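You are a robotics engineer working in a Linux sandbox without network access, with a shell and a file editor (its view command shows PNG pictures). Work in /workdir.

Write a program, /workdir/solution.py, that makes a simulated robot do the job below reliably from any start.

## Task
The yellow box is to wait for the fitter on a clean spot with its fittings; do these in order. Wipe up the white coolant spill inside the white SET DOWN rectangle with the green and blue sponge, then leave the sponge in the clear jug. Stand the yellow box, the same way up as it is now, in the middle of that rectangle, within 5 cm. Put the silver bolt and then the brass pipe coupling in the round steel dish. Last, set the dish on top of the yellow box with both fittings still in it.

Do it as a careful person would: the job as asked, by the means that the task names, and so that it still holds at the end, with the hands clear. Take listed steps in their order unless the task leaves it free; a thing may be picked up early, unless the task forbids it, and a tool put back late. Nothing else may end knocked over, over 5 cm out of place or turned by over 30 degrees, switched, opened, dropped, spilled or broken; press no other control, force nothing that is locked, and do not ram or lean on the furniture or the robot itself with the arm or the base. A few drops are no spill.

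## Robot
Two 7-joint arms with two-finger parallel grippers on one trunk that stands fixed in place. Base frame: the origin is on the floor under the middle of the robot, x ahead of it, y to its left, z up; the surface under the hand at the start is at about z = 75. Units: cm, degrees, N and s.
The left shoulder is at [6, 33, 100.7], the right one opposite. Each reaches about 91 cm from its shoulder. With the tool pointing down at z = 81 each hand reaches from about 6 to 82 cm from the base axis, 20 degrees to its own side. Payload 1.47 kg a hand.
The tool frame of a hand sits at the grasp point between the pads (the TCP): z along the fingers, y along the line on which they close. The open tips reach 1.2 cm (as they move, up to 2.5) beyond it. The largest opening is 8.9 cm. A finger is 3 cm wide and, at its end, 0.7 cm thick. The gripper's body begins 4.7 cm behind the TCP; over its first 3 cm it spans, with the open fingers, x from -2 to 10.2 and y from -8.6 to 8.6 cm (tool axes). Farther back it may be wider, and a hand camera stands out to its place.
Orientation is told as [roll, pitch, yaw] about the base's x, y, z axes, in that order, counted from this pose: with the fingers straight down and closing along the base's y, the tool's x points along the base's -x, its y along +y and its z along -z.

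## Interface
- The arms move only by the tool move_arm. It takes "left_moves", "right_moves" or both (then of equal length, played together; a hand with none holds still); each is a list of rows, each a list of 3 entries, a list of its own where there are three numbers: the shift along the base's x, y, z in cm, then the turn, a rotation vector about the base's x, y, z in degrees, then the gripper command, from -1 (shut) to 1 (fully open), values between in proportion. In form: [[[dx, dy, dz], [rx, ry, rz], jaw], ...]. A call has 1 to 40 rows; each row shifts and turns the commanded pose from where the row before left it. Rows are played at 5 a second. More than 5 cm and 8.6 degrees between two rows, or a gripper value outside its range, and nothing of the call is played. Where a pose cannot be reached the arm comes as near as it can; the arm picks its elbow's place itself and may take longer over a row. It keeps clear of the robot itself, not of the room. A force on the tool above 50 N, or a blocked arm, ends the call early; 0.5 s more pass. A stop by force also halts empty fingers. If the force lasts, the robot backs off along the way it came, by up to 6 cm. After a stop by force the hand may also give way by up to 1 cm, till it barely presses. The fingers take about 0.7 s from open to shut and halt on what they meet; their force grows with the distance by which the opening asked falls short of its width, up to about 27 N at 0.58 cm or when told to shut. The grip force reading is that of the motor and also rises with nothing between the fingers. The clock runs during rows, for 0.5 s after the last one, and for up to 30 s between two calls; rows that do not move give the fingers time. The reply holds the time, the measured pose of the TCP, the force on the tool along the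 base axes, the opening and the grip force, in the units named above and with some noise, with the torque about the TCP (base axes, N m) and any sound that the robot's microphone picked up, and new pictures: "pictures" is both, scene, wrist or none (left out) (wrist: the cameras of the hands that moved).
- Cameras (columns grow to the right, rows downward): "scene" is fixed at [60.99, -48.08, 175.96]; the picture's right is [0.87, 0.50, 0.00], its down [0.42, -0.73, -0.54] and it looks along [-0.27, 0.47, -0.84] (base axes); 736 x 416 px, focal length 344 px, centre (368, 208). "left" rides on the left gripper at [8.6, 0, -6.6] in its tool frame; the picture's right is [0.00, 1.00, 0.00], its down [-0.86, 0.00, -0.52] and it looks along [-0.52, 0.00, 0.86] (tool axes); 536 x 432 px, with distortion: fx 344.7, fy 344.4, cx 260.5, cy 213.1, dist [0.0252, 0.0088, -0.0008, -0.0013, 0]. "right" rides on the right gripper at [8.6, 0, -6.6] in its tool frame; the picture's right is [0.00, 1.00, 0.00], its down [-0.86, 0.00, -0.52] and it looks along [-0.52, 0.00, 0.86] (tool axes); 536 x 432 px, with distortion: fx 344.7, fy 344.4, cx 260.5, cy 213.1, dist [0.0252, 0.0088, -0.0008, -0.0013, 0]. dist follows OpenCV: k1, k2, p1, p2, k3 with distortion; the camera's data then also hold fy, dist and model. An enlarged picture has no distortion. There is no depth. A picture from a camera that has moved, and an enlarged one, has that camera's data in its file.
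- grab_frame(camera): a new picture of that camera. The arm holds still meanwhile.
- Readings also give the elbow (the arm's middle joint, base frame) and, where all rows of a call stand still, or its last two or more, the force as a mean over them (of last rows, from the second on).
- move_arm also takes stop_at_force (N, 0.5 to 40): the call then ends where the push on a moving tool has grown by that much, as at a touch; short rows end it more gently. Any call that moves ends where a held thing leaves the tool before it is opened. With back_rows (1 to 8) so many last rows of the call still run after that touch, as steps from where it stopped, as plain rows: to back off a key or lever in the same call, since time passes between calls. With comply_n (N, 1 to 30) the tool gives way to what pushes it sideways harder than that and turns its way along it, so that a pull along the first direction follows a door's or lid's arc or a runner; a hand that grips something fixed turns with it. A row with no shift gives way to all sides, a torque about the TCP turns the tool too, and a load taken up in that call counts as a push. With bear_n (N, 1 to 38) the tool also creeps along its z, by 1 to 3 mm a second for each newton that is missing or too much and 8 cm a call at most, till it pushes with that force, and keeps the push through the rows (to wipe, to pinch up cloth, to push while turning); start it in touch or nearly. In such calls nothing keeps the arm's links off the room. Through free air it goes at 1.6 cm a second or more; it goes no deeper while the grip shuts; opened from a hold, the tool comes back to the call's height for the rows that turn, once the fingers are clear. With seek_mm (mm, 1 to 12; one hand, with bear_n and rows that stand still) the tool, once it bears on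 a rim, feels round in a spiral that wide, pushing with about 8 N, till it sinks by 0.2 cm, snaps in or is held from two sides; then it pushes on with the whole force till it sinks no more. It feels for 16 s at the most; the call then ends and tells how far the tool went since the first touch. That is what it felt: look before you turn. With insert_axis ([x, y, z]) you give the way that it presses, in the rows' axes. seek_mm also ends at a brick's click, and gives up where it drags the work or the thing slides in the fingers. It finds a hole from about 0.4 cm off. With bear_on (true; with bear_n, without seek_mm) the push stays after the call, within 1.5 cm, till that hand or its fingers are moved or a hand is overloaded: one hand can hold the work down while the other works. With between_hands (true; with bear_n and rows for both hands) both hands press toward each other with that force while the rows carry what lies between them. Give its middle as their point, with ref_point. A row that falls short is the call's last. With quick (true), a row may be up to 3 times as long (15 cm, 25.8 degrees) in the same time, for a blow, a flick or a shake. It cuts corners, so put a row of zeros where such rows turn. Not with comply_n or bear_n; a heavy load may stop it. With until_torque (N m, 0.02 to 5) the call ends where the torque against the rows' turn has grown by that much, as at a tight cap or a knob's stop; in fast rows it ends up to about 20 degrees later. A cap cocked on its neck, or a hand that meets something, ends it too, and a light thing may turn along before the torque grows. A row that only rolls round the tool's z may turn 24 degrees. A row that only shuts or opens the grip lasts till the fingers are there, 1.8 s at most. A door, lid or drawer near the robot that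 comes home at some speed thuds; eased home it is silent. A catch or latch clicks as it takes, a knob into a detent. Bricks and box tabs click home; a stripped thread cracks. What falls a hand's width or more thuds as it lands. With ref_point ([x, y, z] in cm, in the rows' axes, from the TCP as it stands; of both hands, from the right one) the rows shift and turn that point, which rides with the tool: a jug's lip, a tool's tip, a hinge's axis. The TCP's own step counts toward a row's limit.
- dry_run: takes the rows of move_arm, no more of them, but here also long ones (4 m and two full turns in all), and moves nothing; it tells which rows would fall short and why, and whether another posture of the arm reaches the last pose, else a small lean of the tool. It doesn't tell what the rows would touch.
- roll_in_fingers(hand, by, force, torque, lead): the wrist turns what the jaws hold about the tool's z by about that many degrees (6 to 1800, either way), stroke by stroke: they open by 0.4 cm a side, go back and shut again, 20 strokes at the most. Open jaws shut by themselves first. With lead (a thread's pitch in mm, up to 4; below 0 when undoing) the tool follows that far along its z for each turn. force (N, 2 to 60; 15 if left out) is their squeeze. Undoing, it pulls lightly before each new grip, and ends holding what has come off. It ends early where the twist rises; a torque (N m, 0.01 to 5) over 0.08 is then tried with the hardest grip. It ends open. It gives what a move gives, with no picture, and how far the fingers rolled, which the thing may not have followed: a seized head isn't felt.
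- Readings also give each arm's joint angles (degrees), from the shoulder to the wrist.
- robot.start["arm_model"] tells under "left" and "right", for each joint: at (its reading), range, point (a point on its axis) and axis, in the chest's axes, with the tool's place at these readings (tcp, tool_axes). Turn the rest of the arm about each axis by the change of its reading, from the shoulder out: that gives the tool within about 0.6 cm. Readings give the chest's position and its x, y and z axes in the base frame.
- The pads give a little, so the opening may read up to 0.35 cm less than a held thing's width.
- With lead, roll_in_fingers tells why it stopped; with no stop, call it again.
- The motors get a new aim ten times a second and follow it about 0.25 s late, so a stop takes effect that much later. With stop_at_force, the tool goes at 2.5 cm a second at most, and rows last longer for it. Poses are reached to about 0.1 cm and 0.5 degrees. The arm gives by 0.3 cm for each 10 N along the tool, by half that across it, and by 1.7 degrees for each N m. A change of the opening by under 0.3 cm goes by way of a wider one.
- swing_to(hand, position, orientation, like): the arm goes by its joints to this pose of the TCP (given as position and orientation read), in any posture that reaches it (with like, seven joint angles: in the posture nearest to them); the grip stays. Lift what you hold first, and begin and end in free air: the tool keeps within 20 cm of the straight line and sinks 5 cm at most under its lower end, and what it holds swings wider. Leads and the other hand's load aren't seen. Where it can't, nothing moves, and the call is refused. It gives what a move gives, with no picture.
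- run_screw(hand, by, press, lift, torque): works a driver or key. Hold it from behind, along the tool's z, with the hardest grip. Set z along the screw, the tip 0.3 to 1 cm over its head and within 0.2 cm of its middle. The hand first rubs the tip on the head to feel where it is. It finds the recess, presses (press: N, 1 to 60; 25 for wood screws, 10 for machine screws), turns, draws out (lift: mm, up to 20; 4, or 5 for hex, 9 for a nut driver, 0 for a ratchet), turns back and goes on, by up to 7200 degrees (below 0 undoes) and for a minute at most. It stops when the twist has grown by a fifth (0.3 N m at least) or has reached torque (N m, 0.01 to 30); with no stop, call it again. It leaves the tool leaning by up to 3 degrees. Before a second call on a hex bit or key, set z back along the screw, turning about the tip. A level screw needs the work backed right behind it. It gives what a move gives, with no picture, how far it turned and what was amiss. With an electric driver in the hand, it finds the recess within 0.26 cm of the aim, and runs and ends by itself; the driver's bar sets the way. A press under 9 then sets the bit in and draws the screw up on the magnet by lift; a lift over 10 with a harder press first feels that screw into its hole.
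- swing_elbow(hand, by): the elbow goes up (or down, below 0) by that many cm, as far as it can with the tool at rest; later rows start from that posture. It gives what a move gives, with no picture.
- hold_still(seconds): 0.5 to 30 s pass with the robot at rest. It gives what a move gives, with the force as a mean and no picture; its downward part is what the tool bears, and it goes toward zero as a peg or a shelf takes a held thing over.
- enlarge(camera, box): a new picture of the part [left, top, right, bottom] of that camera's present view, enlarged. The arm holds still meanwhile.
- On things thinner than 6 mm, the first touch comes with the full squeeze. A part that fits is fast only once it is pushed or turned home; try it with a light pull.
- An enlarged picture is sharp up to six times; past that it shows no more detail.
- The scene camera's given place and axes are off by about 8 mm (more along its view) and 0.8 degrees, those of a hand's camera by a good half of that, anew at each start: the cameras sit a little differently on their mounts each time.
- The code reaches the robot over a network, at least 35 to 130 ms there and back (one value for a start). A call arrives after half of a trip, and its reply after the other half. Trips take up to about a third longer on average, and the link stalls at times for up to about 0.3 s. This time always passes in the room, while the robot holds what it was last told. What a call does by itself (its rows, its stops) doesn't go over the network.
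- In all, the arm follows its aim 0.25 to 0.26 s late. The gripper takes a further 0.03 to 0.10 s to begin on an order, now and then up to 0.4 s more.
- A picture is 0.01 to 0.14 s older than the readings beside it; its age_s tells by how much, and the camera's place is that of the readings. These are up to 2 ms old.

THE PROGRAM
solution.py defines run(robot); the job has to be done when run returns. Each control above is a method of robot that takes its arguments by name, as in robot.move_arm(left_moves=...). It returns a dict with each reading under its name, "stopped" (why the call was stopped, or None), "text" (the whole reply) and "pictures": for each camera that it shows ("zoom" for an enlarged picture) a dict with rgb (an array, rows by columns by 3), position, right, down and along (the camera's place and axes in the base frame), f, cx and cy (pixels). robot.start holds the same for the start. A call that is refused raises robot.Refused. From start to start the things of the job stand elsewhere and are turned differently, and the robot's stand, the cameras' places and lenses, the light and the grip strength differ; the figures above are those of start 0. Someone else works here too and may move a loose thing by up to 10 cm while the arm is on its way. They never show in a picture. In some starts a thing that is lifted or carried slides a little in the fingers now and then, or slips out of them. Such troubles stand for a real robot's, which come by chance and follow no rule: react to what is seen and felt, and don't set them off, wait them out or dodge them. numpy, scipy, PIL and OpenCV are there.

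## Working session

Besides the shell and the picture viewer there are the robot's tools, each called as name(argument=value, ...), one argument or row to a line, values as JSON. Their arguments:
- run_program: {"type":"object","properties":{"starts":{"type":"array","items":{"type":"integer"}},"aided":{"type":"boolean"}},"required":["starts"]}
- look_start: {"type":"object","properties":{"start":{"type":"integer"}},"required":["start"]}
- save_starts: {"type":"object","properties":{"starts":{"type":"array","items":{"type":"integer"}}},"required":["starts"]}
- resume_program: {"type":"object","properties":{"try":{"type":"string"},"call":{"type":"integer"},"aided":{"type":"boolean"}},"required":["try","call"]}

Start 0 reads:
t: 0.0
left_position: [37.32, 11.92, 119.49]
left_orientation: [0.0, 0.0, 0.0]
left_force: [0.6, -0.4, 0.5]
left_torque: [0.02, 0.03, 0.01]
left_finger_gap: 8.86
left_grasp_force: 0.1
left_joint angles: [53.6, -15.0, -15.4, 93.9, -4.0, 100.5, -142.1]
left_elbow: [5.56, 36.29, 130.41]
right_position: [33.66, -20.01, 119.38]
right_orientation: [0.0, 0.0, 0.0]
right_force: [-0.6, -0.2, -0.6]
right_torque: [-0.01, -0.01, -0.01]
right_finger_gap: 8.89
right_grasp_force: 0.2
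right_joint angles: [69.6, -32.8, -26.5, 104.3, -14.5, 105.2, -137.0]
right_elbow: [4.04, -45.16, 127.96]
chest position: [0.0, 0.01, 100.7]
chest axes: [[1.0, -0.0004, 0.0], [0.0004, 1.0, 0.0], [0.0, 0.0, 1.0]]
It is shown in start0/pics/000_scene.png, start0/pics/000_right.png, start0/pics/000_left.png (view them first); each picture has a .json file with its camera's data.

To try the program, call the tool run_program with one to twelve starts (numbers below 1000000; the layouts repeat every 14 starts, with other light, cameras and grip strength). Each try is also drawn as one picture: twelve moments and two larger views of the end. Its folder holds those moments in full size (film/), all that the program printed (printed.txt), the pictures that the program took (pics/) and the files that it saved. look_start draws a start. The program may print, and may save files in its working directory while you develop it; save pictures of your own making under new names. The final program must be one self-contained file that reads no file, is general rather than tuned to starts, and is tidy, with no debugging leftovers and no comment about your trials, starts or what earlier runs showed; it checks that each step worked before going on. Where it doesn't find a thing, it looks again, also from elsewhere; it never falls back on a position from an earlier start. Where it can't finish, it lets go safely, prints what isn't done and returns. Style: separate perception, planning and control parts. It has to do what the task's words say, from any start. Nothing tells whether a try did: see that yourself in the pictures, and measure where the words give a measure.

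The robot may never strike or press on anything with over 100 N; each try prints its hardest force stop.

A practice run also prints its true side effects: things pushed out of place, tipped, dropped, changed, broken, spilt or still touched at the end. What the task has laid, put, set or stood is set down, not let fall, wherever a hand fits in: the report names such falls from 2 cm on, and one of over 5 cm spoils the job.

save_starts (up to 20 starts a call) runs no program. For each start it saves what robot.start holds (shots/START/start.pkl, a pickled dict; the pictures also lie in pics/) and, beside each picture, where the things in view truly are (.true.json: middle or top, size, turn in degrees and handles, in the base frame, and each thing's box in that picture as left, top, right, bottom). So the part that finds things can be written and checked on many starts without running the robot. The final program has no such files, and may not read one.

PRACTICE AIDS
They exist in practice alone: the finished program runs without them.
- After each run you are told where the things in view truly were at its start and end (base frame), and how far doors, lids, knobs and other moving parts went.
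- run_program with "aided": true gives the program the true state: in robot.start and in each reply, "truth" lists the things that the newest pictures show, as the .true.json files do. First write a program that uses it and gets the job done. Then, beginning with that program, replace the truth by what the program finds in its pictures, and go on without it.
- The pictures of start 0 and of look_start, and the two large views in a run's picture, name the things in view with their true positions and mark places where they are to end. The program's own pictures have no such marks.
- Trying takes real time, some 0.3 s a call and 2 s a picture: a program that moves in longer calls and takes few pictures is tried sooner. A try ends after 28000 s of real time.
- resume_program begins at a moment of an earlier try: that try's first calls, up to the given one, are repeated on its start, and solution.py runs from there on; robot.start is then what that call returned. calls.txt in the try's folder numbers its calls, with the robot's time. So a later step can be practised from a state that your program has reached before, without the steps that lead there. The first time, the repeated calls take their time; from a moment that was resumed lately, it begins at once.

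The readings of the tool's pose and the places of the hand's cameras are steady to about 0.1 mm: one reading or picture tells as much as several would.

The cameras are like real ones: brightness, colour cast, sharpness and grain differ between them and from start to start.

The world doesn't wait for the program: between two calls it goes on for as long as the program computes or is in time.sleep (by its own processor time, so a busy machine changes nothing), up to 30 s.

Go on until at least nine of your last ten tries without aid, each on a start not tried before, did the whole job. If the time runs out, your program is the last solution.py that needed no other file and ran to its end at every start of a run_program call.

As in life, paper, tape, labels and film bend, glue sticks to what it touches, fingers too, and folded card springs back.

```bash
cd /workdir; ls -laR . | head -50; cat start0/pics/*.json; nproc; free -g; python3 -c "import sys; print(sys.version)"; pip list 2>/dev/null
```

```text
.:
total 16
drwxr-xr-x  4 agent agent 4096 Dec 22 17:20 .
drwxr-xr-x 22 root  root  4096 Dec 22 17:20 ..
drwxr-xr-x  2 agent agent 4096 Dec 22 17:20 pics
drwxr-xr-x  3 agent agent 4096 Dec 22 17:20 start0

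./pics:
total 8
drwxr-xr-x 2 agent agent 4096 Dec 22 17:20 .
drwxr-xr-x 4 agent agent 4096 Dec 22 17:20 ..

./start0:
total 12
drwxr-xr-x 3 agent agent 4096 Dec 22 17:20 .
drwxr-xr-x 4 agent agent 4096 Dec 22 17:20 ..
drwxr-xr-x 2 agent agent 4096 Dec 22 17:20 pics

./start0/pics:
total 1016
drwxr-xr-x 2 agent agent   4096 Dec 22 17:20 .
drwxr-xr-x 3 agent agent   4096 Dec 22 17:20 ..
-rw-r--r-- 1 agent agent    270 Jan  1  1970 000_left.json
-rw-r--r-- 1 agent agent 302853 Jan  1  1970 000_left.png
-rw-r--r-- 1 agent agent    272 Jan  1  1970 000_right.json
-rw-r--r-- 1 agent agent 274441 Jan  1  1970 000_right.png
-rw-r--r-- 1 agent agent    194 Jan  1  1970 000_scene.json
-rw-r--r-- 1 agent agent 434666 Jan  1  1970 000_scene.png
{"position": [28.71, 11.99, 126.07], "right": [0.0001, 1.0, 0.0003], "down": [0.8553, -0.0003, 0.518], "along": [0.518, 0.0002, -0.8553], "f": 344.7, "cx": 260.5, "cy": 213.1, "fy": 344.4, "dist": [0.0252, 0.0088, -0.0008, -0.0013, 0], "model": "radial", "age_s": 0.098}{"position": [24.99, -20.0, 126.14], "right": [0.0004, 1.0, 0.0007], "down": [0.8555, -0.0007, 0.5178], "along": [0.5178, 0.0003, -0.8555], "f": 344.7, "cx": 260.5, "cy": 213.1, "fy": 344.4, "dist": [0.0252, 0.0088, -0.0008, -0.0013, 0], "model": "radial", "age_s": 0.127}{"position": [60.99, -48.08, 175.96], "right": [0.8671, 0.4982, 0.0], "down": [0.4186, -0.7286, -0.5421], "along": [-0.2701, 0.47, -0.8403], "f": 343.7, "cx": 368.0, "cy": 208.0, "age_s": 0.122}2
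               total        used        free      shared  buff/cache   available
Mem:               3           0           3           0           0           3
Swap:              0           0           0
3.13.15 (main, Aug  5 2026, 12:25:43) [GCC 15.3.0]
```

View /workdir/start0/pics/000_scene.png

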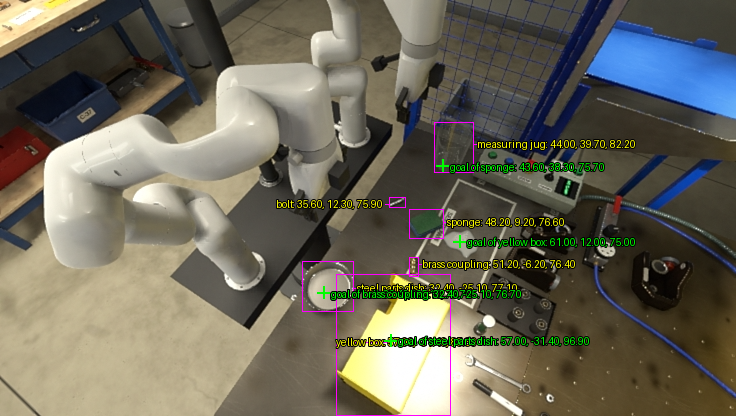

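View /workdir/start0/pics/000_right.png

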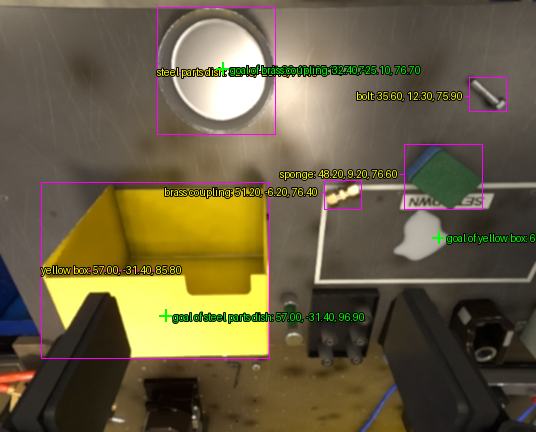

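View /workdir/start0/pics/000_left.png

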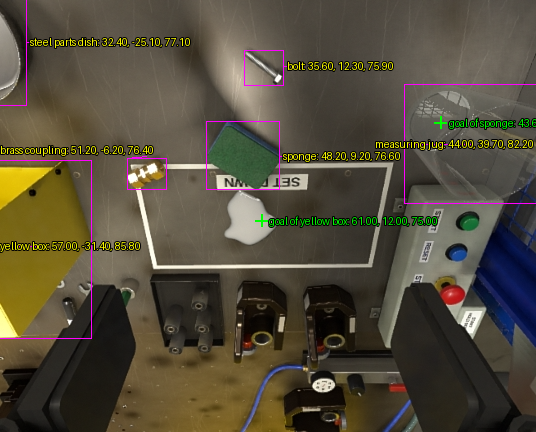

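save_starts(
  starts=[0,1,2,3,4,5,6,7,8,9,10,11,12,13,14,15,16,17,18,19],
)

```text
shots/0: start.pkl, pics/000_scene.true.json, pics/000_right.true.json, pics/000_left.true.json
shots/1: start.pkl, pics/000_scene.true.json, pics/000_right.true.json, pics/000_left.true.json
shots/2: start.pkl, pics/000_scene.true.json, pics/000_right.true.json, pics/000_left.true.json
shots/3: start.pkl, pics/000_scene.true.json, pics/000_right.true.json, pics/000_left.true.json
shots/4: start.pkl, pics/000_scene.true.json, pics/000_right.true.json, pics/000_left.true.json
shots/5: start.pkl, pics/000_scene.true.json, pics/000_right.true.json, pics/000_left.true.json
shots/6: start.pkl, pics/000_scene.true.json, pics/000_right.true.json, pics/000_left.true.json
shots/7: start.pkl, pics/000_scene.true.json, pics/000_right.true.json, pics/000_left.true.json
shots/8: start.pkl, pics/000_scene.true.json, pics/000_right.true.json, pics/000_left.true.json
shots/9: start.pkl, pics/000_scene.true.json, pics/000_right.true.json, pics/000_left.true.json
shots/10: start.pkl, pics/000_scene.true.json, pics/000_right.true.json, pics/000_left.true.json
shots/11: start.pkl, pics/000_scene.true.json, pics/000_right.true.json, pics/000_left.true.json
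shots/12: start.pkl, pics/000_scene.true.json, pics/000_right.true.json, pics/000_left.true.json
shots/13: start.pkl, pics/000_scene.true.json, pics/000_right.true.json, pics/000_left.true.json
shots/14: start.pkl, pics/000_scene.true.json, pics/000_right.true.json, pics/000_left.true.json
shots/15: start.pkl, pics/000_scene.true.json, pics/000_right.true.json, pics/000_left.true.json
shots/16: start.pkl, pics/000_scene.true.json, pics/000_right.true.json, pics/000_left.true.json
shots/17: start.pkl, pics/000_scene.true.json, pics/000_right.true.json, pics/000_left.true.json
shots/18: start.pkl, pics/000_scene.true.json, pics/000_right.true.json, pics/000_left.true.json
shots/19: start.pkl, pics/000_scene.true.json, pics/000_right.true.json, pics/000_left.true.json
```

```bash
cd /workdir; ls shots/0 shots/0/pics; cat shots/0/pics/000_scene.true.json; echo; cat shots/0/pics/000_left.true.json; echo; python3 -c "
import pickle
s=pickle.load(open('shots/0/start.pkl','rb'))
for k,v in s.items():
    if k=='pictures':
        for c,p in v.items(): print(c,{a:(b.shape if hasattr(b,'shape') else b) for a,b in p.items()})
    else: print(k,':',v)
"; python3 -c "
import numpy, scipy, cv2, PIL
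print(numpy.__version__, scipy.__version__, cv2.__version__, PIL.__version__)"; python3 -c "import matplotlib" ; python3 -c "import torch"; python3 -c "import sklearn"; which gcc g++
```

```text
shots/0:
pics
start.pkl

shots/0/pics:
000_left.json
000_left.png
000_left.true.json
000_right.json
000_right.png
000_right.true.json
000_scene.json
000_scene.png
000_scene.true.json
{"time_s": 0.0, "things": [{"name": "sponge", "centre": [48.2, 9.2, 76.6], "corners": [[48.2, 3.8, 75.3], [53.2, 11.2, 75.3], [48.2, 14.6, 76.7], [43.2, 7.1, 77.9]], "top_z": 78.2, "box": [409, 209, 443, 238]}, {"name": "measuring jug", "centre": [44.0, 39.7, 82.2], "size": [17.3, 12.0, 14.5], "yaw": 76.0, "tilt": 0, "foot_top_z": [75.0, 89.5], "handles": [[45.8, 47.5, 83.0]], "box": [434, 122, 473, 172]}, {"name": "yellow box", "centre": [57.0, -31.4, 85.8], "size": [15.6, 25.0, 21.6], "yaw": 0.0, "tilt": 0, "foot_top_z": [75.0, 96.6], "box": [336, 274, 450, 415]}, {"name": "fixture table set-down area", "top": [61.0, 12.0, 75.0], "size": [21.6, 42.0], "yaw": 180.0}, {"name": "bolt", "centre": [35.6, 12.3, 75.9], "size": [5.8, 2.0, 1.7], "yaw": -127.0, "tilt": 0, "foot_top_z": [75.0, 76.7], "box": [389, 197, 405, 207]}, {"name": "steel parts dish", "centre": [32.4, -25.1, 77.1], "size": [15.0, 14.6, 4.2], "yaw": 119.0, "tilt": 0, "foot_top_z": [75.0, 79.2], "box": [302, 261, 353, 311]}, {"name": "brass coupling", "centre": [51.2, -6.2, 76.4], "size": [5.2, 3.1, 2.7], "yaw": -65.0, "tilt": 0, "foot_top_z": [75.0, 77.7], "box": [409, 257, 418, 276]}]}
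{"time_s": 0.0, "things": [{"name": "sponge", "centre": [48.2, 9.2, 76.6], "corners": [[48.2, 3.8, 75.3], [53.2, 11.2, 75.3], [48.2, 14.6, 76.7], [43.2, 7.1, 77.9]], "top_z": 78.2, "box": [206, 121, 279, 189]}, {"name": "measuring jug", "centre": [44.0, 39.7, 82.2], "size": [17.3, 12.0, 14.5], "yaw": 76.0, "tilt": 0, "foot_top_z": [75.0, 89.5], "handles": [[45.8, 47.5, 83.0]], "box": [404, 84, 540, 203]}, {"name": "yellow box", "centre": [57.0, -31.4, 85.8], "size": [15.6, 25.0, 21.6], "yaw": 0.0, "tilt": 0, "foot_top_z": [75.0, 96.6], "box": [-21, 160, 91, 338]}, {"name": "fixture table set-down area", "top": [61.0, 12.0, 75.0], "size": [21.6, 42.0], "yaw": 180.0}, {"name": "bolt", "centre": [35.6, 12.3, 75.9], "size": [5.8, 2.0, 1.7], "yaw": -127.0, "tilt": 0, "foot_top_z": [75.0, 76.7], "box": [244, 50, 283, 85]}, {"name": "steel parts dish", "centre": [32.4, -25.1, 77.1], "size": [15.0, 14.6, 4.2], "yaw": 119.0, "tilt": 0, "foot_top_z": [75.0, 79.2], "box": [-24, -15, 26, 105]}, {"name": "brass coupling", "centre": [51.2, -6.2, 76.4], "size": [5.2, 3.1, 2.7], "yaw": -65.0, "tilt": 0, "foot_top_z": [75.0, 77.7], "box": [127, 158, 166, 189]}]}
stopped : None
text : t: 0.0
left_position: [37.32, 11.92, 119.49]
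left_orientation: [0.0, 0.0, 0.0]
left_force: [0.6, -0.4, 0.5]
left_torque: [0.02, 0.03, 0.01]
left_finger_gap: 8.86
left_grasp_force: 0.1
left_joint angles: [53.6, -15.0, -15.4, 93.9, -4.0, 100.5, -142.1]
left_elbow: [5.56, 36.29, 130.41]
right_position: [33.66, -20.01, 119.38]
right_orientation: [0.0, 0.0, 0.0]
right_force: [-0.6, -0.2, -0.6]
right_torque: [-0.01, -0.01, -0.01]
right_finger_gap: 8.89
right_grasp_force: 0.2
right_joint angles: [69.6, -32.8, -26.5, 104.3, -14.5, 105.2, -137.0]
right_elbow: [4.04, -45.16, 127.96]
chest position: [0.0, 0.01, 100.7]
chest axes: [[1.0, -0.0004, 0.0], [0.0004, 1.0, 0.0], [0.0, 0.0, 1.0]]
t : 0.0
left_position : [37.32, 11.92, 119.49]
left_orientation : [0.0, 0.0, 0.0]
left_force : [0.6, -0.4, 0.5]
left_torque : [0.02, 0.03, 0.01]
left_finger_gap : 8.86
left_grasp_force : 0.1
left_joint angles : [53.6, -15.0, -15.4, 93.9, -4.0, 100.5, -142.1]
left_elbow : [5.56, 36.29, 130.41]
right_position : [33.66, -20.01, 119.38]
right_orientation : [0.0, 0.0, 0.0]
right_force : [-0.6, -0.2, -0.6]
right_torque : [-0.01, -0.01, -0.01]
right_finger_gap : 8.89
right_grasp_force : 0.2
right_joint angles : [69.6, -32.8, -26.5, 104.3, -14.5, 105.2, -137.0]
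right_elbow : [4.04, -45.16, 127.96]
chest position : [0.0, 0.01, 100.7]
chest axes : [[1.0, -0.0004, 0.0], [0.0004, 1.0, 0.0], [0.0, 0.0, 1.0]]
scene {'position': (3,), 'right': (3,), 'down': (3,), 'along': (3,), 'f': 343.7, 'cx': 368.0, 'cy': 208.0, 'age_s': 0.122, 'rgb': (416, 736, 3)}
right {'position': (3,), 'right': (3,), 'down': (3,), 'along': (3,), 'f': 344.7, 'cx': 260.5, 'cy': 213.1, 'fy': 344.4, 'dist': (5,), 'model': 'radial', 'age_s': 0.127, 'rgb': (432, 536, 3)}
left {'position': (3,), 'right': (3,), 'down': (3,), 'along': (3,), 'f': 344.7, 'cx': 260.5, 'cy': 213.1, 'fy': 344.4, 'dist': (5,), 'model': 'radial', 'age_s': 0.098, 'rgb': (432, 536, 3)}
arm_model : {'left': {'at': [53.55, -14.99, -15.4, 93.93, -4.0, 100.52, -142.1], 'range': [[-175.0, 175.0], [-116.0, 118.0], [-175.0, 175.0], [-3.0, 181.0], [-175.0, 175.0], [-95.0, 178.0], [-175.0, 175.0]], 'point': [[6.0, 33.0, 0.0], [6.0, 33.0, 0.0], [1.5, 39.1, 28.3], [5.52, 35.99, 29.61], [31.31, 16.59, 43.47], [31.31, 16.59, 43.47], [37.3, 11.92, 33.77]], 'axis': [[0.0, 0.0, -1.0], [0.8044, 0.5941, 0.0], [0.1536, -0.208, -0.966], [0.6231, 0.7791, -0.0687], [-0.7756, 0.6042, -0.1826], [0.6146, 0.7889, -0.0001], [0.0, 0.0001, 1.0]], 'slides': [False, False, False, False, False, False, False], 'tcp': [37.3, 11.92, 18.79], 'tool_axes': [[-1.0, 0.0003, 0.0], [0.0003, 1.0, -0.0001], [0.0, -0.0001, -1.0]]}, 'right': {'at': [69.62, -32.78, -26.49, 104.32, -14.49, 105.16, -136.96], 'range': [[-175.0, 175.0], [-116.0, 118.0], [-175.0, 175.0], [-3.0, 181.0], [-175.0, 175.0], [-95.0, 178.0], [-175.0, 175.0]], 'point': [[6.0, -33.0, 0.0], [6.0, -33.0, 0.0], [0.48, -47.87, 24.63], [4.05, -44.98, 27.18], [28.1, -25.19, 43.38], [28.1, -25.19, 43.38], [33.66, -20.0, 33.68]], 'axis': [[0.0, 0.0, 1.0], [-0.9374, 0.3482, 0.0],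 [-0.1885, -0.5075, 0.8408], [-0.7084, 0.6632, 0.2415], [0.7057, 0.6585, 0.2616], [-0.6823, 0.7311, 0.0], [0.0001, 0.0001, -1.0]], 'slides': [False, False, False, False, False, False, False], 'tcp': [33.66, -20.0, 18.7], 'tool_axes': [[-1.0, 0.0004, -0.0001], [0.0004, 1.0, 0.0001], [0.0001, 0.0001, -1.0]]}}
2.3.5 1.16.1 4.12.0 12.3.0Traceback (most recent call last):
  File "<string>", line 1, in <module>
    import matplotlib
ModuleNotFoundError: No module named 'matplotlib'
Traceback (most recent call last):
  File "<string>", line 1, in <module>
    import torch
ModuleNotFoundError: No module named 'torch'
Traceback (most recent call last):
  File "<string>", line 1, in <module>
    import sklearn
ModuleNotFoundError: No module named 'sklearn'
which: no gcc in (/usr/local/sbin:/usr/local/bin:/usr/sbin:/usr/bin:/sbin:/bin)
which: no g++ in (/usr/local/sbin:/usr/local/bin:/usr/sbin:/usr/bin:/sbin:/bin)
```

```bash
cd /workdir; cat > /tmp/sum.py <<'E'
import json,pickle,numpy as np
from PIL import Image
for s in range(20):
    st=pickle.load(open(f'shots/{s}/start.pkl','rb'))
    T={}
    for c in ['scene','left','right']:
        for t in json.load(open(f'shots/{s}/pics/000_{c}.true.json'))['things']: T[t['name']]=t
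    print('---',s,'L',st['left_position'],st['left_orientation'],'R',st['right_position'],st['right_orientation'],'chest',st['chest position'],'scene',st['pictures']['scene']['position'],st['pictures']['scene']['f'])
    for n in sorted(T):
        t=T[n]
        print('   ',n,{k:v for k,v in t.items() if k not in('name','box')})
E
python3 /tmp/sum.py
```

```text
--- 0 L [37.32, 11.92, 119.49] [0.0, 0.0, 0.0] R [33.66, -20.01, 119.38] [0.0, 0.0, 0.0] chest [0.0, 0.01, 100.7] scene [ 60.99 -48.08 175.96] 343.7
    bolt {'centre': [35.6, 12.3, 75.9], 'size': [5.8, 2.0, 1.7], 'yaw': -127.0, 'tilt': 0, 'foot_top_z': [75.0, 76.7]}
    brass coupling {'centre': [51.2, -6.2, 76.4], 'size': [5.2, 3.1, 2.7], 'yaw': -65.0, 'tilt': 0, 'foot_top_z': [75.0, 77.7]}
    fixture table set-down area {'top': [61.0, 12.0, 75.0], 'size': [21.6, 42.0], 'yaw': 180.0}
    measuring jug {'centre': [44.0, 39.7, 82.2], 'size': [17.3, 12.0, 14.5], 'yaw': 76.0, 'tilt': 0, 'foot_top_z': [75.0, 89.5], 'handles': [[45.8, 47.5, 83.0]]}
    sponge {'centre': [48.2, 9.2, 76.6], 'corners': [[48.2, 3.8, 75.3], [53.2, 11.2, 75.3], [48.2, 14.6, 76.7], [43.2, 7.1, 77.9]], 'top_z': 78.2}
    steel parts dish {'centre': [32.4, -25.1, 77.1], 'size': [15.0, 14.6, 4.2], 'yaw': 119.0, 'tilt': 0, 'foot_top_z': [75.0, 79.2]}
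    yellow box {'centre': [57.0, -31.4, 85.8], 'size': [15.6, 25.0, 21.6], 'yaw': 0.0, 'tilt': 0, 'foot_top_z': [75.0, 96.6]}
--- 1 L [38.56, 6.82, 112.7] [0.0, 0.0, 0.0] R [34.92, -30.39, 115.19] [0.0, 0.0, 0.0] chest [-0.0, 0.0, 100.71] scene [100.05  18.12 180.4 ] 398.5
    bolt {'centre': [42.9, -18.5, 75.9], 'size': [5.8, 2.0, 1.7], 'yaw': -61.0, 'tilt': 0, 'foot_top_z': [75.0, 76.7]}
    brass coupling {'centre': [52.5, -17.3, 76.4], 'size': [5.2, 3.1, 2.7], 'yaw': -149.0, 'tilt': 0, 'foot_top_z': [75.0, 77.7]}
    fixture table set-down area {'top': [66.0, 12.0, 75.0], 'size': [21.6, 42.0], 'yaw': 180.0}
    measuring jug {'centre': [36.9, 11.7, 82.2], 'size': [17.3, 12.0, 14.5], 'yaw': -91.0, 'tilt': 0, 'foot_top_z': [75.0, 89.5], 'handles': [[36.7, 3.7, 83.0]]}
    sponge {'centre': [69.2, -11.1, 76.6], 'corners': [[68.8, -16.5, 77.9], [74.0, -13.6, 75.3], [69.6, -5.8, 75.3], [64.4, -8.7, 76.7]], 'top_z': 78.2}
    steel parts dish {'centre': [37.8, -36.7, 77.1], 'size': [15.0, 14.6, 4.2], 'yaw': 120.0, 'tilt': 0, 'foot_top_z': [75.0, 79.2]}
    yellow box {'centre': [62.0, -36.8, 85.8], 'size': [15.6, 25.0, 21.6], 'yaw': 0.0, 'tilt': 0, 'foot_top_z': [75.0, 96.6]}
--- 2 L [37.51, 11.23, 116.22] [0.0, 0.0, 0.0] R [34.2, -19.05, 118.87] [0.0, 0.0, 0.0] chest [0.02, 0.01, 100.72] scene [107.45  61.12 152.96] 369.8
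    bolt {'centre': [38.6, -7.7, 75.9], 'size': [5.8, 2.0, 1.7], 'yaw': 178.0, 'tilt': 0, 'foot_top_z': [75.0, 76.7]}
    brass coupling {'centre': [48.5, -7.9, 76.4], 'size': [5.2, 3.1, 2.7], 'yaw': 98.0, 'tilt': 0, 'foot_top_z': [75.0, 77.7]}
    fixture table set-down area {'top': [66.0, 22.0, 75.0], 'size': [21.6, 42.0], 'yaw': 180.0}
    measuring jug {'centre': [37.2, 16.8, 82.2], 'size': [17.3, 12.0, 14.5], 'yaw': 88.0, 'tilt': 0, 'foot_top_z': [75.0, 89.5], 'handles': [[37.5, 24.9, 83.0]]}
    sponge {'centre': [52.2, 27.3, 76.6], 'corners': [[53.4, 22.0, 75.3], [56.6, 30.4, 75.3], [51.1, 32.5, 75.3], [47.8, 24.2, 77.9]], 'top_z': 78.2}
    steel parts dish {'centre': [40.4, -29.3, 77.1], 'size': [15.0, 14.6, 4.2], 'yaw': 54.0, 'tilt': 0, 'foot_top_z': [75.0, 79.2]}
    yellow box {'centre': [62.0, -25.7, 85.8], 'size': [15.6, 25.0, 21.6], 'yaw': 0.0, 'tilt': 0, 'foot_top_z': [75.0, 96.6]}
--- 3 L [37.17, 12.37, 115.33] [0.0, 0.0, 0.0] R [31.68, -23.02, 118.25] [0.0, 0.0, 0.0] chest [0.01, -0.0, 100.72] scene [124.06  -6.88 159.83] 475.5
    bolt {'centre': [45.9, -13.3, 75.9], 'size': [5.8, 2.0, 1.7], 'yaw': 125.0, 'tilt': 0, 'foot_top_z': [75.0, 76.7]}
    brass coupling {'centre': [35.6, 4.9, 76.4], 'size': [5.2, 3.1, 2.7], 'yaw': 143.0, 'tilt': 0, 'foot_top_z': [75.0, 77.7]}
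    fixture table set-down area {'top': [66.0, 12.0, 75.0], 'size': [21.6, 42.0], 'yaw': -180.0}
    measuring jug {'centre': [41.8, 24.0, 82.2], 'size': [17.3, 12.0, 14.5], 'yaw': 132.0, 'tilt': 0, 'foot_top_z': [75.0, 89.5], 'handles': [[36.4, 29.9, 83.0]]}
    sponge {'centre': [50.3, 3.7, 76.6], 'corners': [[49.0, -1.5, 75.3], [55.6, 4.5, 77.9], [51.6, 8.9, 75.3], [45.0, 2.9, 75.3]], 'top_z': 78.2}
    steel parts dish {'centre': [38.3, -28.3, 77.1], 'size': [15.0, 14.6, 4.2], 'yaw': -116.0, 'tilt': 0, 'foot_top_z': [75.0, 79.2]}
    yellow box {'centre': [62.0, -32.8, 85.8], 'size': [15.6, 25.0, 21.6], 'yaw': 0.0, 'tilt': 0, 'foot_top_z': [75.0, 96.6]}
--- 4 L [37.44, 11.56, 114.76] [0.0, 0.0, 0.0] R [33.2, -20.74, 120.78] [0.0, 0.0, 0.0] chest [0.0, 0.01, 100.72] scene [116.95 -25.64 169.59] 546.6
    bolt {'centre': [34.9, -3.2, 75.9], 'size': [5.8, 2.0, 1.7], 'yaw': -116.0, 'tilt': 0, 'foot_top_z': [75.0, 76.7]}
    brass coupling {'centre': [34.0, 6.9, 76.4], 'size': [5.2, 3.1, 2.7], 'yaw': 5.0, 'tilt': 0, 'foot_top_z': [75.0, 77.7]}
    fixture table set-down area {'top': [66.0, 17.0, 75.0], 'size': [21.6, 42.0], 'yaw': 180.0}
    measuring jug {'centre': [41.8, 33.4, 82.2], 'size': [17.3, 12.0, 14.5], 'yaw': -111.0, 'tilt': 0, 'foot_top_z': [75.0, 89.5], 'handles': [[38.9, 25.9, 83.0]]}
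    sponge {'centre': [56.8, -7.7, 76.6], 'corners': [[59.1, -12.6, 75.3], [60.4, -3.7, 75.3], [54.5, -2.9, 75.3], [53.2, -11.7, 76.7]], 'top_z': 78.2}
    steel parts dish {'centre': [42.0, -44.1, 77.1], 'size': [15.0, 14.6, 4.2], 'yaw': 105.0, 'tilt': 0, 'foot_top_z': [75.0, 79.2]}
    yellow box {'centre': [62.0, -31.6, 85.8], 'size': [15.6, 25.0, 21.6], 'yaw': 0.0, 'tilt': 0, 'foot_top_z': [75.0, 96.6]}
--- 5 L [38.48, 7.22, 112.8] [0.1, 0.0, -0.1] R [33.11, -20.89, 112.02] [0.0, 0.0, 0.0] chest [-0.01, -0.01, 100.71] scene [ 96.08  31.35 178.67] 381.0
    bolt {'centre': [28.5, -7.7, 75.9], 'size': [5.8, 2.0, 1.7], 'yaw': 27.0, 'tilt': 0, 'foot_top_z': [75.0, 76.7]}
    brass coupling {'centre': [46.9, -6.1, 76.4], 'size': [5.2, 3.1, 2.7], 'yaw': 84.0, 'tilt': 0, 'foot_top_z': [75.0, 77.7]}
    fixture table set-down area {'top': [61.0, 22.0, 75.0], 'size': [21.6, 42.0], 'yaw': 180.0}
    measuring jug {'centre': [31.2, 19.0, 82.2], 'size': [17.3, 12.0, 14.5], 'yaw': -103.0, 'tilt': 0, 'foot_top_z': [75.0, 89.5], 'handles': [[29.4, 11.1, 83.0]]}
    sponge {'centre': [56.4, -9.0, 76.6], 'corners': [[52.0, -12.1, 75.3], [60.9, -11.9, 76.7], [60.8, -5.9, 75.3], [51.9, -6.1, 75.3]], 'top_z': 78.2}
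    steel parts dish {'centre': [31.7, -23.8, 77.1], 'size': [15.0, 14.6, 4.2], 'yaw': 90.0, 'tilt': 0, 'foot_top_z': [75.0, 79.2]}
    yellow box {'centre': [57.0, -27.2, 85.8], 'size': [15.6, 25.0, 21.6], 'yaw': 0.0, 'tilt': 0, 'foot_top_z': [75.0, 96.6]}
--- 6 L [38.38, 7.81, 112.19] [0.0, 0.0, 0.0] R [31.28, -23.55, 116.58] [0.0, 0.0, -0.1] chest [0.0, -0.02, 100.7] scene [106.51  -4.13 169.72] 478.9
    bolt {'centre': [42.9, -12.5, 75.9], 'size': [5.8, 2.0, 1.7], 'yaw': -98.0, 'tilt': 0, 'foot_top_z': [75.0, 76.7]}
    brass coupling {'centre': [54.2, -15.3, 76.4], 'size': [5.2, 3.1, 2.7], 'yaw': 16.0, 'tilt': 0, 'foot_top_z': [75.0, 77.7]}
    fixture table set-down area {'top': [61.0, 12.0, 75.0], 'size': [21.6, 42.0], 'yaw': 180.0}
    measuring jug {'centre': [43.0, 36.9, 82.2], 'size': [17.3, 12.0, 14.5], 'yaw': 159.0, 'tilt': 0, 'foot_top_z': [75.0, 89.5], 'handles': [[35.5, 39.7, 83.0]]}
    sponge {'centre': [52.0, -6.1, 76.6], 'corners': [[54.3, -11.0, 75.3], [57.4, -5.9, 76.7], [49.7, -1.2, 77.9], [46.6, -6.3, 76.7]], 'top_z': 78.2}
    steel parts dish {'centre': [33.1, -38.2, 77.1], 'size': [15.0, 14.6, 4.2], 'yaw': -78.0, 'tilt': 0, 'foot_top_z': [75.0, 79.2]}
    yellow box {'centre': [57.0, -36.0, 85.8], 'size': [15.6, 25.0, 21.6], 'yaw': 0.0, 'tilt': 0, 'foot_top_z': [75.0, 96.6]}
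--- 7 L [48.86, 9.19, 114.48] [0.0, 0.0, 0.0] R [33.68, -31.74, 112.61] [0.1, -0.1, 0.0] chest [0.02, 0.01, 100.7] scene [ 72.89 -69.15 169.51] 451.0
    bolt {'centre': [48.1, -9.8, 75.9], 'size': [5.8, 2.0, 1.7], 'yaw': 41.0, 'tilt': 0, 'foot_top_z': [75.0, 76.7]}
    brass coupling {'centre': [30.5, -20.1, 76.4], 'size': [5.2, 3.1, 2.7], 'yaw': -3.0, 'tilt': 0, 'foot_top_z': [75.0, 77.7]}
    fixture table set-down area {'top': [56.0, 12.0, 75.0], 'size': [21.6, 42.0], 'yaw': 180.0}
    measuring jug {'centre': [30.0, 14.3, 82.2], 'size': [17.3, 12.0, 14.5], 'yaw': -15.0, 'tilt': 0, 'foot_top_z': [75.0, 89.5], 'handles': [[37.8, 12.3, 83.0]]}
    sponge {'centre': [59.3, -2.5, 76.6], 'corners': [[58.6, -7.9, 77.9], [64.0, -5.2, 75.3], [60.0, 2.8, 75.3], [54.6, 0.2, 76.7]], 'top_z': 78.2}
    steel bush {'centre': [71.2, -3.9, 77.9], 'size': [2.8, 2.8, 5.2], 'yaw': 180.0, 'tilt': 0, 'foot_top_z': [75.3, 80.5]}
    steel parts dish {'centre': [32.3, -34.9, 77.1], 'size': [15.0, 14.6, 4.2], 'yaw': -147.0, 'tilt': 0, 'foot_top_z': [75.0, 79.2]}
    yellow box {'centre': [52.0, -35.4, 85.8], 'size': [15.6, 25.0, 21.6], 'yaw': 0.0, 'tilt': 0, 'foot_top_z': [75.0, 96.6]}
--- 8 L [36.37, 14.48, 119.96] [0.0, 0.0, 0.0] R [36.03, -15.33, 112.33] [0.0, 0.0, 0.0] chest [-0.01, 0.01, 100.7] scene [126.75  -1.23 202.45] 571.5
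    bolt {'centre': [58.3, -10.1, 75.9], 'size': [5.8, 2.0, 1.7], 'yaw': 57.0, 'tilt': 0, 'foot_top_z': [75.0, 76.7]}
    brass coupling {'centre': [36.8, -11.5, 76.4], 'size': [5.2, 3.1, 2.7], 'yaw': 117.0, 'tilt': 0, 'foot_top_z': [75.0, 77.7]}
    fixture table set-down area {'top': [66.0, 17.0, 75.0], 'size': [21.6, 42.0], 'yaw': 180.0}
    measuring jug {'centre': [39.2, 38.5, 82.2], 'size': [17.3, 12.0, 14.5], 'yaw': 135.0, 'tilt': 0, 'foot_top_z': [75.0, 89.5], 'handles': [[33.5, 44.2, 83.0]]}
    sponge {'centre': [58.5, 27.3, 76.6], 'corners': [[56.5, 22.3, 75.3], [63.9, 27.3, 76.7], [60.5, 32.3, 75.3], [53.1, 27.2, 75.3]], 'top_z': 78.2}
    steel parts dish {'centre': [43.5, -33.2, 77.1], 'size': [15.0, 14.6, 4.2], 'yaw': 88.0, 'tilt': 0, 'foot_top_z': [75.0, 79.2]}
    yellow box {'centre': [62.0, -28.7, 85.8], 'size': [15.6, 25.0, 21.6], 'yaw': 0.0, 'tilt': 0, 'foot_top_z': [75.0, 96.6]}
--- 9 L [38.38, 7.76, 116.67] [0.0, 0.0, 0.0] R [32.28, -22.21, 116.32] [0.0, 0.0, 0.0] chest [-0.03, -0.01, 100.71] scene [101.39  62.2  152.62] 365.3
    bolt {'centre': [49.4, -24.3, 75.9], 'size': [5.8, 2.0, 1.7], 'yaw': 12.0, 'tilt': 0, 'foot_top_z': [75.0, 76.7]}
    brass coupling {'centre': [52.2, -0.7, 76.4], 'size': [5.2, 3.1, 2.7], 'yaw': 113.0, 'tilt': 0, 'foot_top_z': [75.0, 77.7]}
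    fixture table set-down area {'top': [66.0, 17.0, 75.0], 'size': [21.6, 42.0], 'yaw': 180.0}
    measuring jug {'centre': [38.3, 31.9, 82.2], 'size': [17.3, 12.0, 14.5], 'yaw': 155.0, 'tilt': 0, 'foot_top_z': [75.0, 89.5], 'handles': [[31.0, 35.2, 83.0]]}
    sponge {'centre': [63.0, -0.6, 76.6], 'corners': [[60.5, -5.4, 76.7], [68.4, -1.1, 75.3], [65.5, 4.1, 76.7], [57.6, -0.1, 77.9]], 'top_z': 78.2}
    steel parts dish {'centre': [37.3, -40.0, 77.1], 'size': [15.0, 14.6, 4.2], 'yaw': -1.0, 'tilt': 0, 'foot_top_z': [75.0, 79.2]}
    yellow box {'centre': [62.0, -32.2, 85.8], 'size': [15.6, 25.0, 21.6], 'yaw': 0.0, 'tilt': 0, 'foot_top_z': [75.0, 96.6]}
--- 10 L [36.04, 15.29, 117.29] [0.0, 0.0, 0.0] R [37.52, -11.19, 121.28] [0.0, 0.0, 0.0] chest [-0.0, -0.01, 100.69] scene [104.19 -21.16 167.47] 484.1
    bolt {'centre': [48.2, 1.6, 75.9], 'size': [5.8, 2.0, 1.7], 'yaw': 147.0, 'tilt': 0, 'foot_top_z': [75.0, 76.7]}
    brass coupling {'centre': [35.9, 8.9, 76.4], 'size': [5.2, 3.1, 2.7], 'yaw': -39.0, 'tilt': 0, 'foot_top_z': [75.0, 77.7]}
    fixture table set-down area {'top': [56.0, 22.0, 75.0], 'size': [21.6, 42.0], 'yaw': 180.0}
    measuring jug {'centre': [29.8, 25.0, 82.2], 'size': [17.3, 12.0, 14.5], 'yaw': 57.0, 'tilt': 0, 'foot_top_z': [75.0, 89.5], 'handles': [[34.1, 31.8, 83.0]]}
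    sponge {'centre': [57.9, -4.5, 76.6], 'corners': [[54.1, -8.3, 76.7], [62.9, -6.6, 77.9], [61.7, -0.7, 75.3], [52.9, -2.4, 75.3]], 'top_z': 78.2}
    steel parts dish {'centre': [29.4, -9.7, 77.1], 'size': [15.0, 14.6, 4.2], 'yaw': -141.0, 'tilt': 0, 'foot_top_z': [75.0, 79.2]}
    yellow box {'centre': [52.0, -23.2, 85.8], 'size': [15.6, 25.0, 21.6], 'yaw': 0.0, 'tilt': 0, 'foot_top_z': [75.0, 96.6]}
--- 11 L [38.26, 8.43, 120.31] [0.0, 0.0, 0.0] R [33.16, -20.78, 121.31] [0.0, 0.0, 0.0] chest [-0.0, 0.02, 100.72] scene [125.56  78.87 167.28] 527.7
    bolt {'centre': [39.5, -9.4, 75.9], 'size': [5.8, 2.0, 1.7], 'yaw': 60.0, 'tilt': 0, 'foot_top_z': [75.0, 76.7]}
    brass coupling {'centre': [44.3, 7.5, 76.4], 'size': [5.2, 3.1, 2.7], 'yaw': -34.0, 'tilt': 0, 'foot_top_z': [75.0, 77.7]}
    fixture table set-down area {'top': [61.0, 17.0, 75.0], 'size': [21.6, 42.0], 'yaw': 180.0}
    measuring jug {'centre': [32.4, 25.4, 82.2], 'size': [17.3, 12.0, 14.5], 'yaw': 28.0, 'tilt': 0, 'foot_top_z': [75.0, 89.5], 'handles': [[39.5, 29.1, 83.0]]}
    sponge {'centre': [61.3, 1.9, 76.6], 'corners': [[61.1, -3.5, 77.9], [66.2, -0.3, 75.3], [61.5, 7.3, 75.3], [56.4, 4.1, 76.7]], 'top_z': 78.2}
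    steel parts dish {'centre': [37.7, -38.4, 77.1], 'size': [15.0, 14.6, 4.2], 'yaw': -144.0, 'tilt': 0, 'foot_top_z': [75.0, 79.2]}
    yellow box {'centre': [62.7, -20.5, 85.8], 'size': [15.6, 25.0, 21.6], 'yaw': 0.0, 'tilt': 0, 'foot_top_z': [75.0, 96.6]}
--- 12 L [31.73, 4.36, 115.46] [0.0, 0.0, 0.0] R [29.5, -25.78, 118.25] [0.0, 0.0, 0.0] chest [0.01, 0.01, 100.69] scene [118.32  18.39 166.11] 428.7
    bolt {'centre': [45.5, -23.9, 75.9], 'size': [5.8, 2.0, 1.7], 'yaw': -32.0, 'tilt': 0, 'foot_top_z': [75.0, 76.7]}
    brass coupling {'centre': [40.3, -9.6, 76.4], 'size': [5.2, 3.1, 2.7], 'yaw': 111.0, 'tilt': 0, 'foot_top_z': [75.0, 77.7]}
    fixture table set-down area {'top': [66.0, 17.0, 75.0], 'size': [21.6, 42.0], 'yaw': -180.0}
    measuring jug {'centre': [37.4, 33.6, 82.2], 'size': [17.3, 12.0, 14.5], 'yaw': -4.0, 'tilt': 0, 'foot_top_z': [75.0, 89.5], 'handles': [[45.4, 33.0, 83.0]]}
    sponge {'centre': [53.5, -13.1, 76.6], 'corners': [[49.3, -16.5, 76.7], [58.2, -15.7, 77.9], [57.7, -9.7, 75.3], [48.8, -10.5, 75.3]], 'top_z': 78.2}
    steel parts dish {'centre': [35.9, -39.1, 77.1], 'size': [15.0, 14.6, 4.2], 'yaw': 7.0, 'tilt': 0, 'foot_top_z': [75.0, 79.2]}
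    yellow box {'centre': [62.0, -32.1, 85.8], 'size': [15.6, 25.0, 21.6], 'yaw': 0.0, 'tilt': 0, 'foot_top_z': [75.0, 96.6]}
--- 13 L [45.71, 7.18, 114.92] [0.0, 0.0, 0.0] R [33.73, -19.88, 117.82] [0.0, 0.0, 0.0] chest [-0.01, 0.0, 100.71] scene [143.79 -15.5  184.38] 571.5
    bolt {'centre': [31.3, -13.4, 75.9], 'size': [5.8, 2.0, 1.7], 'yaw': 61.0, 'tilt': 0, 'foot_top_z': [75.0, 76.7]}
    brass coupling {'centre': [28.1, 17.3, 76.4], 'size': [5.2, 3.1, 2.7], 'yaw': 85.0, 'tilt': 0, 'foot_top_z': [75.0, 77.7]}
    fixture table set-down area {'top': [61.0, 17.0, 75.0], 'size': [21.6, 42.0], 'yaw': 180.0}
    measuring jug {'centre': [33.1, 38.4, 82.2], 'size': [17.3, 12.0, 14.5], 'yaw': -157.0, 'tilt': 0, 'foot_top_z': [75.0, 89.5], 'handles': [[25.7, 35.2, 83.0]]}
    sponge {'centre': [57.4, -11.2, 76.6], 'corners': [[55.6, -16.3, 75.3], [62.8, -10.9, 76.7], [59.2, -6.1, 75.3], [52.0, -11.5, 75.3]], 'top_z': 78.2}
    steel parts dish {'centre': [33.2, -40.9, 77.1], 'size': [15.0, 14.6, 4.2], 'yaw': -174.0, 'tilt': 0, 'foot_top_z': [75.0, 79.2]}
    yellow box {'centre': [57.0, -30.6, 85.8], 'size': [15.6, 25.0, 21.6], 'yaw': 0.0, 'tilt': 0, 'foot_top_z': [75.0, 96.6]}
--- 14 L [37.15, 12.34, 113.13] [0.0, 0.0, -0.1] R [33.76, -19.84, 116.91] [0.0, 0.0, 0.0] chest [-0.01, -0.02, 100.7] scene [ 97.1   -3.89 173.95] 469.2
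    bolt {'centre': [35.6, 12.3, 75.9], 'size': [5.8, 2.0, 1.7], 'yaw': -127.0, 'tilt': 0, 'foot_top_z': [75.0, 76.7]}
    brass coupling {'centre': [51.2, -6.2, 76.4], 'size': [5.2, 3.1, 2.7], 'yaw': -65.0, 'tilt': 0, 'foot_top_z': [75.0, 77.7]}
    fixture table set-down area {'top': [61.0, 12.0, 75.0], 'size': [21.6, 42.0], 'yaw': 180.0}
    measuring jug {'centre': [44.0, 39.7, 82.2], 'size': [17.3, 12.0, 14.5], 'yaw': 76.0, 'tilt': 0, 'foot_top_z': [75.0, 89.5], 'handles': [[45.8, 47.5, 83.0]]}
    sponge {'centre': [48.2, 9.2, 76.6], 'corners': [[48.2, 3.8, 75.3], [53.2, 11.2, 75.3], [48.2, 14.6, 76.7], [43.2, 7.1, 77.9]], 'top_z': 78.2}
    steel parts dish {'centre': [32.4, -25.1, 77.1], 'size': [15.0, 14.6, 4.2], 'yaw': 119.0, 'tilt': 0, 'foot_top_z': [75.0, 79.2]}
    yellow box {'centre': [57.0, -31.4, 85.8], 'size': [15.6, 25.0, 21.6], 'yaw': 0.0, 'tilt': 0, 'foot_top_z': [75.0, 96.6]}
--- 15 L [38.69, 6.02, 118.99] [0.0, 0.0, 0.0] R [38.14, -26.16, 112.84] [0.0, 0.0, 0.0] chest [-0.01, 0.02, 100.69] scene [ 93.85  30.4  179.49] 379.0
    bolt {'centre': [42.9, -18.5, 75.9], 'size': [5.8, 2.0, 1.7], 'yaw': -61.0, 'tilt': 0, 'foot_top_z': [75.0, 76.7]}
    brass coupling {'centre': [52.5, -17.3, 76.4], 'size': [5.2, 3.1, 2.7], 'yaw': -149.0, 'tilt': 0, 'foot_top_z': [75.0, 77.7]}
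    fixture table set-down area {'top': [66.0, 12.0, 75.0], 'size': [21.6, 42.0], 'yaw': -180.0}
    measuring jug {'centre': [36.9, 11.7, 82.2], 'size': [17.3, 12.0, 14.5], 'yaw': -91.0, 'tilt': 0, 'foot_top_z': [75.0, 89.5], 'handles': [[36.7, 3.7, 83.0]]}
    sponge {'centre': [69.2, -11.1, 76.6], 'corners': [[68.8, -16.5, 77.9], [74.0, -13.6, 75.3], [69.6, -5.7, 75.3], [64.4, -8.7, 76.7]], 'top_z': 78.2}
    steel parts dish {'centre': [37.8, -36.7, 77.1], 'size': [15.0, 14.6, 4.2], 'yaw': 120.0, 'tilt': 0, 'foot_top_z': [75.0, 79.2]}
    yellow box {'centre': [62.0, -36.8, 85.8], 'size': [15.6, 25.0, 21.6], 'yaw': 0.0, 'tilt': 0, 'foot_top_z': [75.0, 96.6]}
--- 16 L [36.87, 13.14, 114.01] [-0.1, -0.1, -0.1] R [34.91, -17.75, 119.12] [0.0, 0.0, 0.0] chest [0.02, 0.02, 100.7] scene [100.27  54.37 166.31] 364.1
    bolt {'centre': [38.6, -7.7, 75.9], 'size': [5.8, 2.0, 1.7], 'yaw': 178.0, 'tilt': 0, 'foot_top_z': [75.0, 76.7]}
    brass coupling {'centre': [48.5, -7.9, 76.4], 'size': [5.2, 3.1, 2.7], 'yaw': 98.0, 'tilt': 0, 'foot_top_z': [75.0, 77.7]}
    fixture table set-down area {'top': [66.0, 22.0, 75.0], 'size': [21.6, 42.0], 'yaw': 180.0}
    measuring jug {'centre': [37.2, 16.8, 82.2], 'size': [17.3, 12.0, 14.5], 'yaw': 88.0, 'tilt': 0, 'foot_top_z': [75.0, 89.5], 'handles': [[37.5, 24.9, 83.0]]}
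    sponge {'centre': [52.2, 27.3, 76.6], 'corners': [[53.4, 22.0, 75.3], [56.6, 30.4, 75.3], [51.1, 32.5, 75.3], [47.8, 24.2, 77.9]], 'top_z': 78.2}
    steel parts dish {'centre': [40.4, -29.3, 77.1], 'size': [15.0, 14.6, 4.2], 'yaw': 54.0, 'tilt': 0, 'foot_top_z': [75.0, 79.2]}
    yellow box {'centre': [62.0, -25.7, 85.8], 'size': [15.6, 25.0, 21.6], 'yaw': 0.0, 'tilt': 0, 'foot_top_z': [75.0, 96.6]}
--- 17 L [37.92, 9.68, 113.31] [0.0, 0.0, 0.0] R [34.67, -18.24, 119.74] [0.0, 0.0, 0.0] chest [0.0, -0.01, 100.72] scene [101.18   8.13 180.38] 442.4
    bolt {'centre': [45.9, -13.3, 75.9], 'size': [5.8, 2.0, 1.7], 'yaw': 125.0, 'tilt': 0, 'foot_top_z': [75.0, 76.7]}
    brass coupling {'centre': [35.6, 4.9, 76.4], 'size': [5.2, 3.1, 2.7], 'yaw': 143.0, 'tilt': 0, 'foot_top_z': [75.0, 77.7]}
    fixture table set-down area {'top': [66.0, 12.0, 75.0], 'size': [21.6, 42.0], 'yaw': 180.0}
    measuring jug {'centre': [41.8, 24.0, 82.2], 'size': [17.3, 12.0, 14.5], 'yaw': 132.0, 'tilt': 0, 'foot_top_z': [75.0, 89.5], 'handles': [[36.4, 29.9, 83.0]]}
    sponge {'centre': [50.3, 3.7, 76.6], 'corners': [[49.0, -1.5, 75.3], [55.6, 4.4, 77.9], [51.6, 8.9, 75.3], [45.0, 2.9, 75.3]], 'top_z': 78.2}
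    steel parts dish {'centre': [38.3, -28.3, 77.1], 'size': [15.0, 14.6, 4.2], 'yaw': -116.0, 'tilt': 0, 'foot_top_z': [75.0, 79.2]}
    yellow box {'centre': [62.0, -32.8, 85.8], 'size': [15.6, 25.0, 21.6], 'yaw': 0.0, 'tilt': 0, 'foot_top_z': [75.0, 96.6]}
--- 18 L [38.32, 7.94, 114.29] [0.0, 0.0, 0.0] R [33.39, -20.44, 114.78] [0.0, 0.0, -0.1] chest [-0.0, 0.0, 100.69] scene [104.93  38.46 170.7 ] 399.9
    bolt {'centre': [34.9, -3.2, 75.9], 'size': [5.8, 2.0, 1.7], 'yaw': -116.0, 'tilt': 0, 'foot_top_z': [75.0, 76.7]}
    brass coupling {'centre': [34.0, 6.9, 76.4], 'size': [5.2, 3.1, 2.7], 'yaw': 5.0, 'tilt': 0, 'foot_top_z': [75.0, 77.7]}
    fixture table set-down area {'top': [66.0, 17.0, 75.0], 'size': [21.6, 42.0], 'yaw': 180.0}
    measuring jug {'centre': [41.8, 33.4, 82.2], 'size': [17.3, 12.0, 14.5], 'yaw': -111.0, 'tilt': 0, 'foot_top_z': [75.0, 89.5], 'handles': [[38.9, 25.9, 83.0]]}
    sponge {'centre': [56.8, -7.7, 76.6], 'corners': [[59.1, -12.6, 75.3], [60.4, -3.7, 75.3], [54.5, -2.9, 75.3], [53.2, -11.7, 76.7]], 'top_z': 78.2}
    steel parts dish {'centre': [42.0, -44.1, 77.1], 'size': [15.0, 14.6, 4.2], 'yaw': 105.0, 'tilt': 0, 'foot_top_z': [75.0, 79.2]}
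    yellow box {'centre': [62.0, -31.6, 85.8], 'size': [15.6, 25.0, 21.6], 'yaw': 0.0, 'tilt': 0, 'foot_top_z': [75.0, 96.6]}
--- 19 L [38.01, 9.46, 114.91] [0.0, 0.0, 0.0] R [33.37, -20.45, 117.28] [0.0, 0.0, 0.0] chest [0.0, -0.0, 100.72] scene [ 96.91  20.5  181.35] 395.1
    bolt {'centre': [28.5, -7.7, 75.9], 'size': [5.8, 2.0, 1.7], 'yaw': 27.0, 'tilt': 0, 'foot_top_z': [75.0, 76.7]}
    brass coupling {'centre': [46.9, -6.1, 76.4], 'size': [5.2, 3.1, 2.7], 'yaw': 84.0, 'tilt': 0, 'foot_top_z': [75.0, 77.7]}
    fixture table set-down area {'top': [61.0, 22.0, 75.0], 'size': [21.6, 42.0], 'yaw': 180.0}
    measuring jug {'centre': [31.2, 19.0, 82.2], 'size': [17.3, 12.0, 14.5], 'yaw': -103.0, 'tilt': 0, 'foot_top_z': [75.0, 89.5], 'handles': [[29.4, 11.1, 83.0]]}
    sponge {'centre': [56.4, -9.0, 76.6], 'corners': [[52.0, -12.1, 75.3], [60.9, -11.9, 76.7], [60.8, -5.9, 75.3], [51.9, -6.1, 75.3]], 'top_z': 78.2}
    steel parts dish {'centre': [31.7, -23.8, 77.1], 'size': [15.0, 14.6, 4.2], 'yaw': 90.0, 'tilt': 0, 'foot_top_z': [75.0, 79.2]}
    yellow box {'centre': [57.0, -27.2, 85.8], 'size': [15.6, 25.0, 21.6], 'yaw': 0.0, 'tilt': 0, 'foot_top_z': [75.0, 96.6]}
```

```bash
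cd /workdir; mkdir -p v; cat > /tmp/mont.py <<'E'
import pickle,numpy as np,sys
from PIL import Image, ImageDraw
def st(s): return pickle.load(open(f'shots/{s}/start.pkl','rb'))
for g in range(0,16,4):
    im=Image.new('RGB',(736*2,416*2))
    for i in range(4):
        p=Image.fromarray(st(g+i)['pictures']['scene']['rgb']); ImageDraw.Draw(p).text((5,5),str(g+i),fill=(255,0,0))
        im.paste(p,((i%2)*736,(i//2)*416))
    im.save(f'v/scene_{g}.png')
for g in range(0,15,3):
    im=Image.new('RGB',(536*3,432*2))
    for i in range(3):
        for j,c in enumerate(['left','right']):
            p=Image.fromarray(st(g+i)['pictures'][c]['rgb']); ImageDraw.Draw(p).text((5,5),str(g+i)+c,fill=(255,0,0))
            im.paste(p,(i*536,j*432))
    im.save(f'v/hand_{g}.png')
E
python3 /tmp/mont.py
```

```text
(no output)
```

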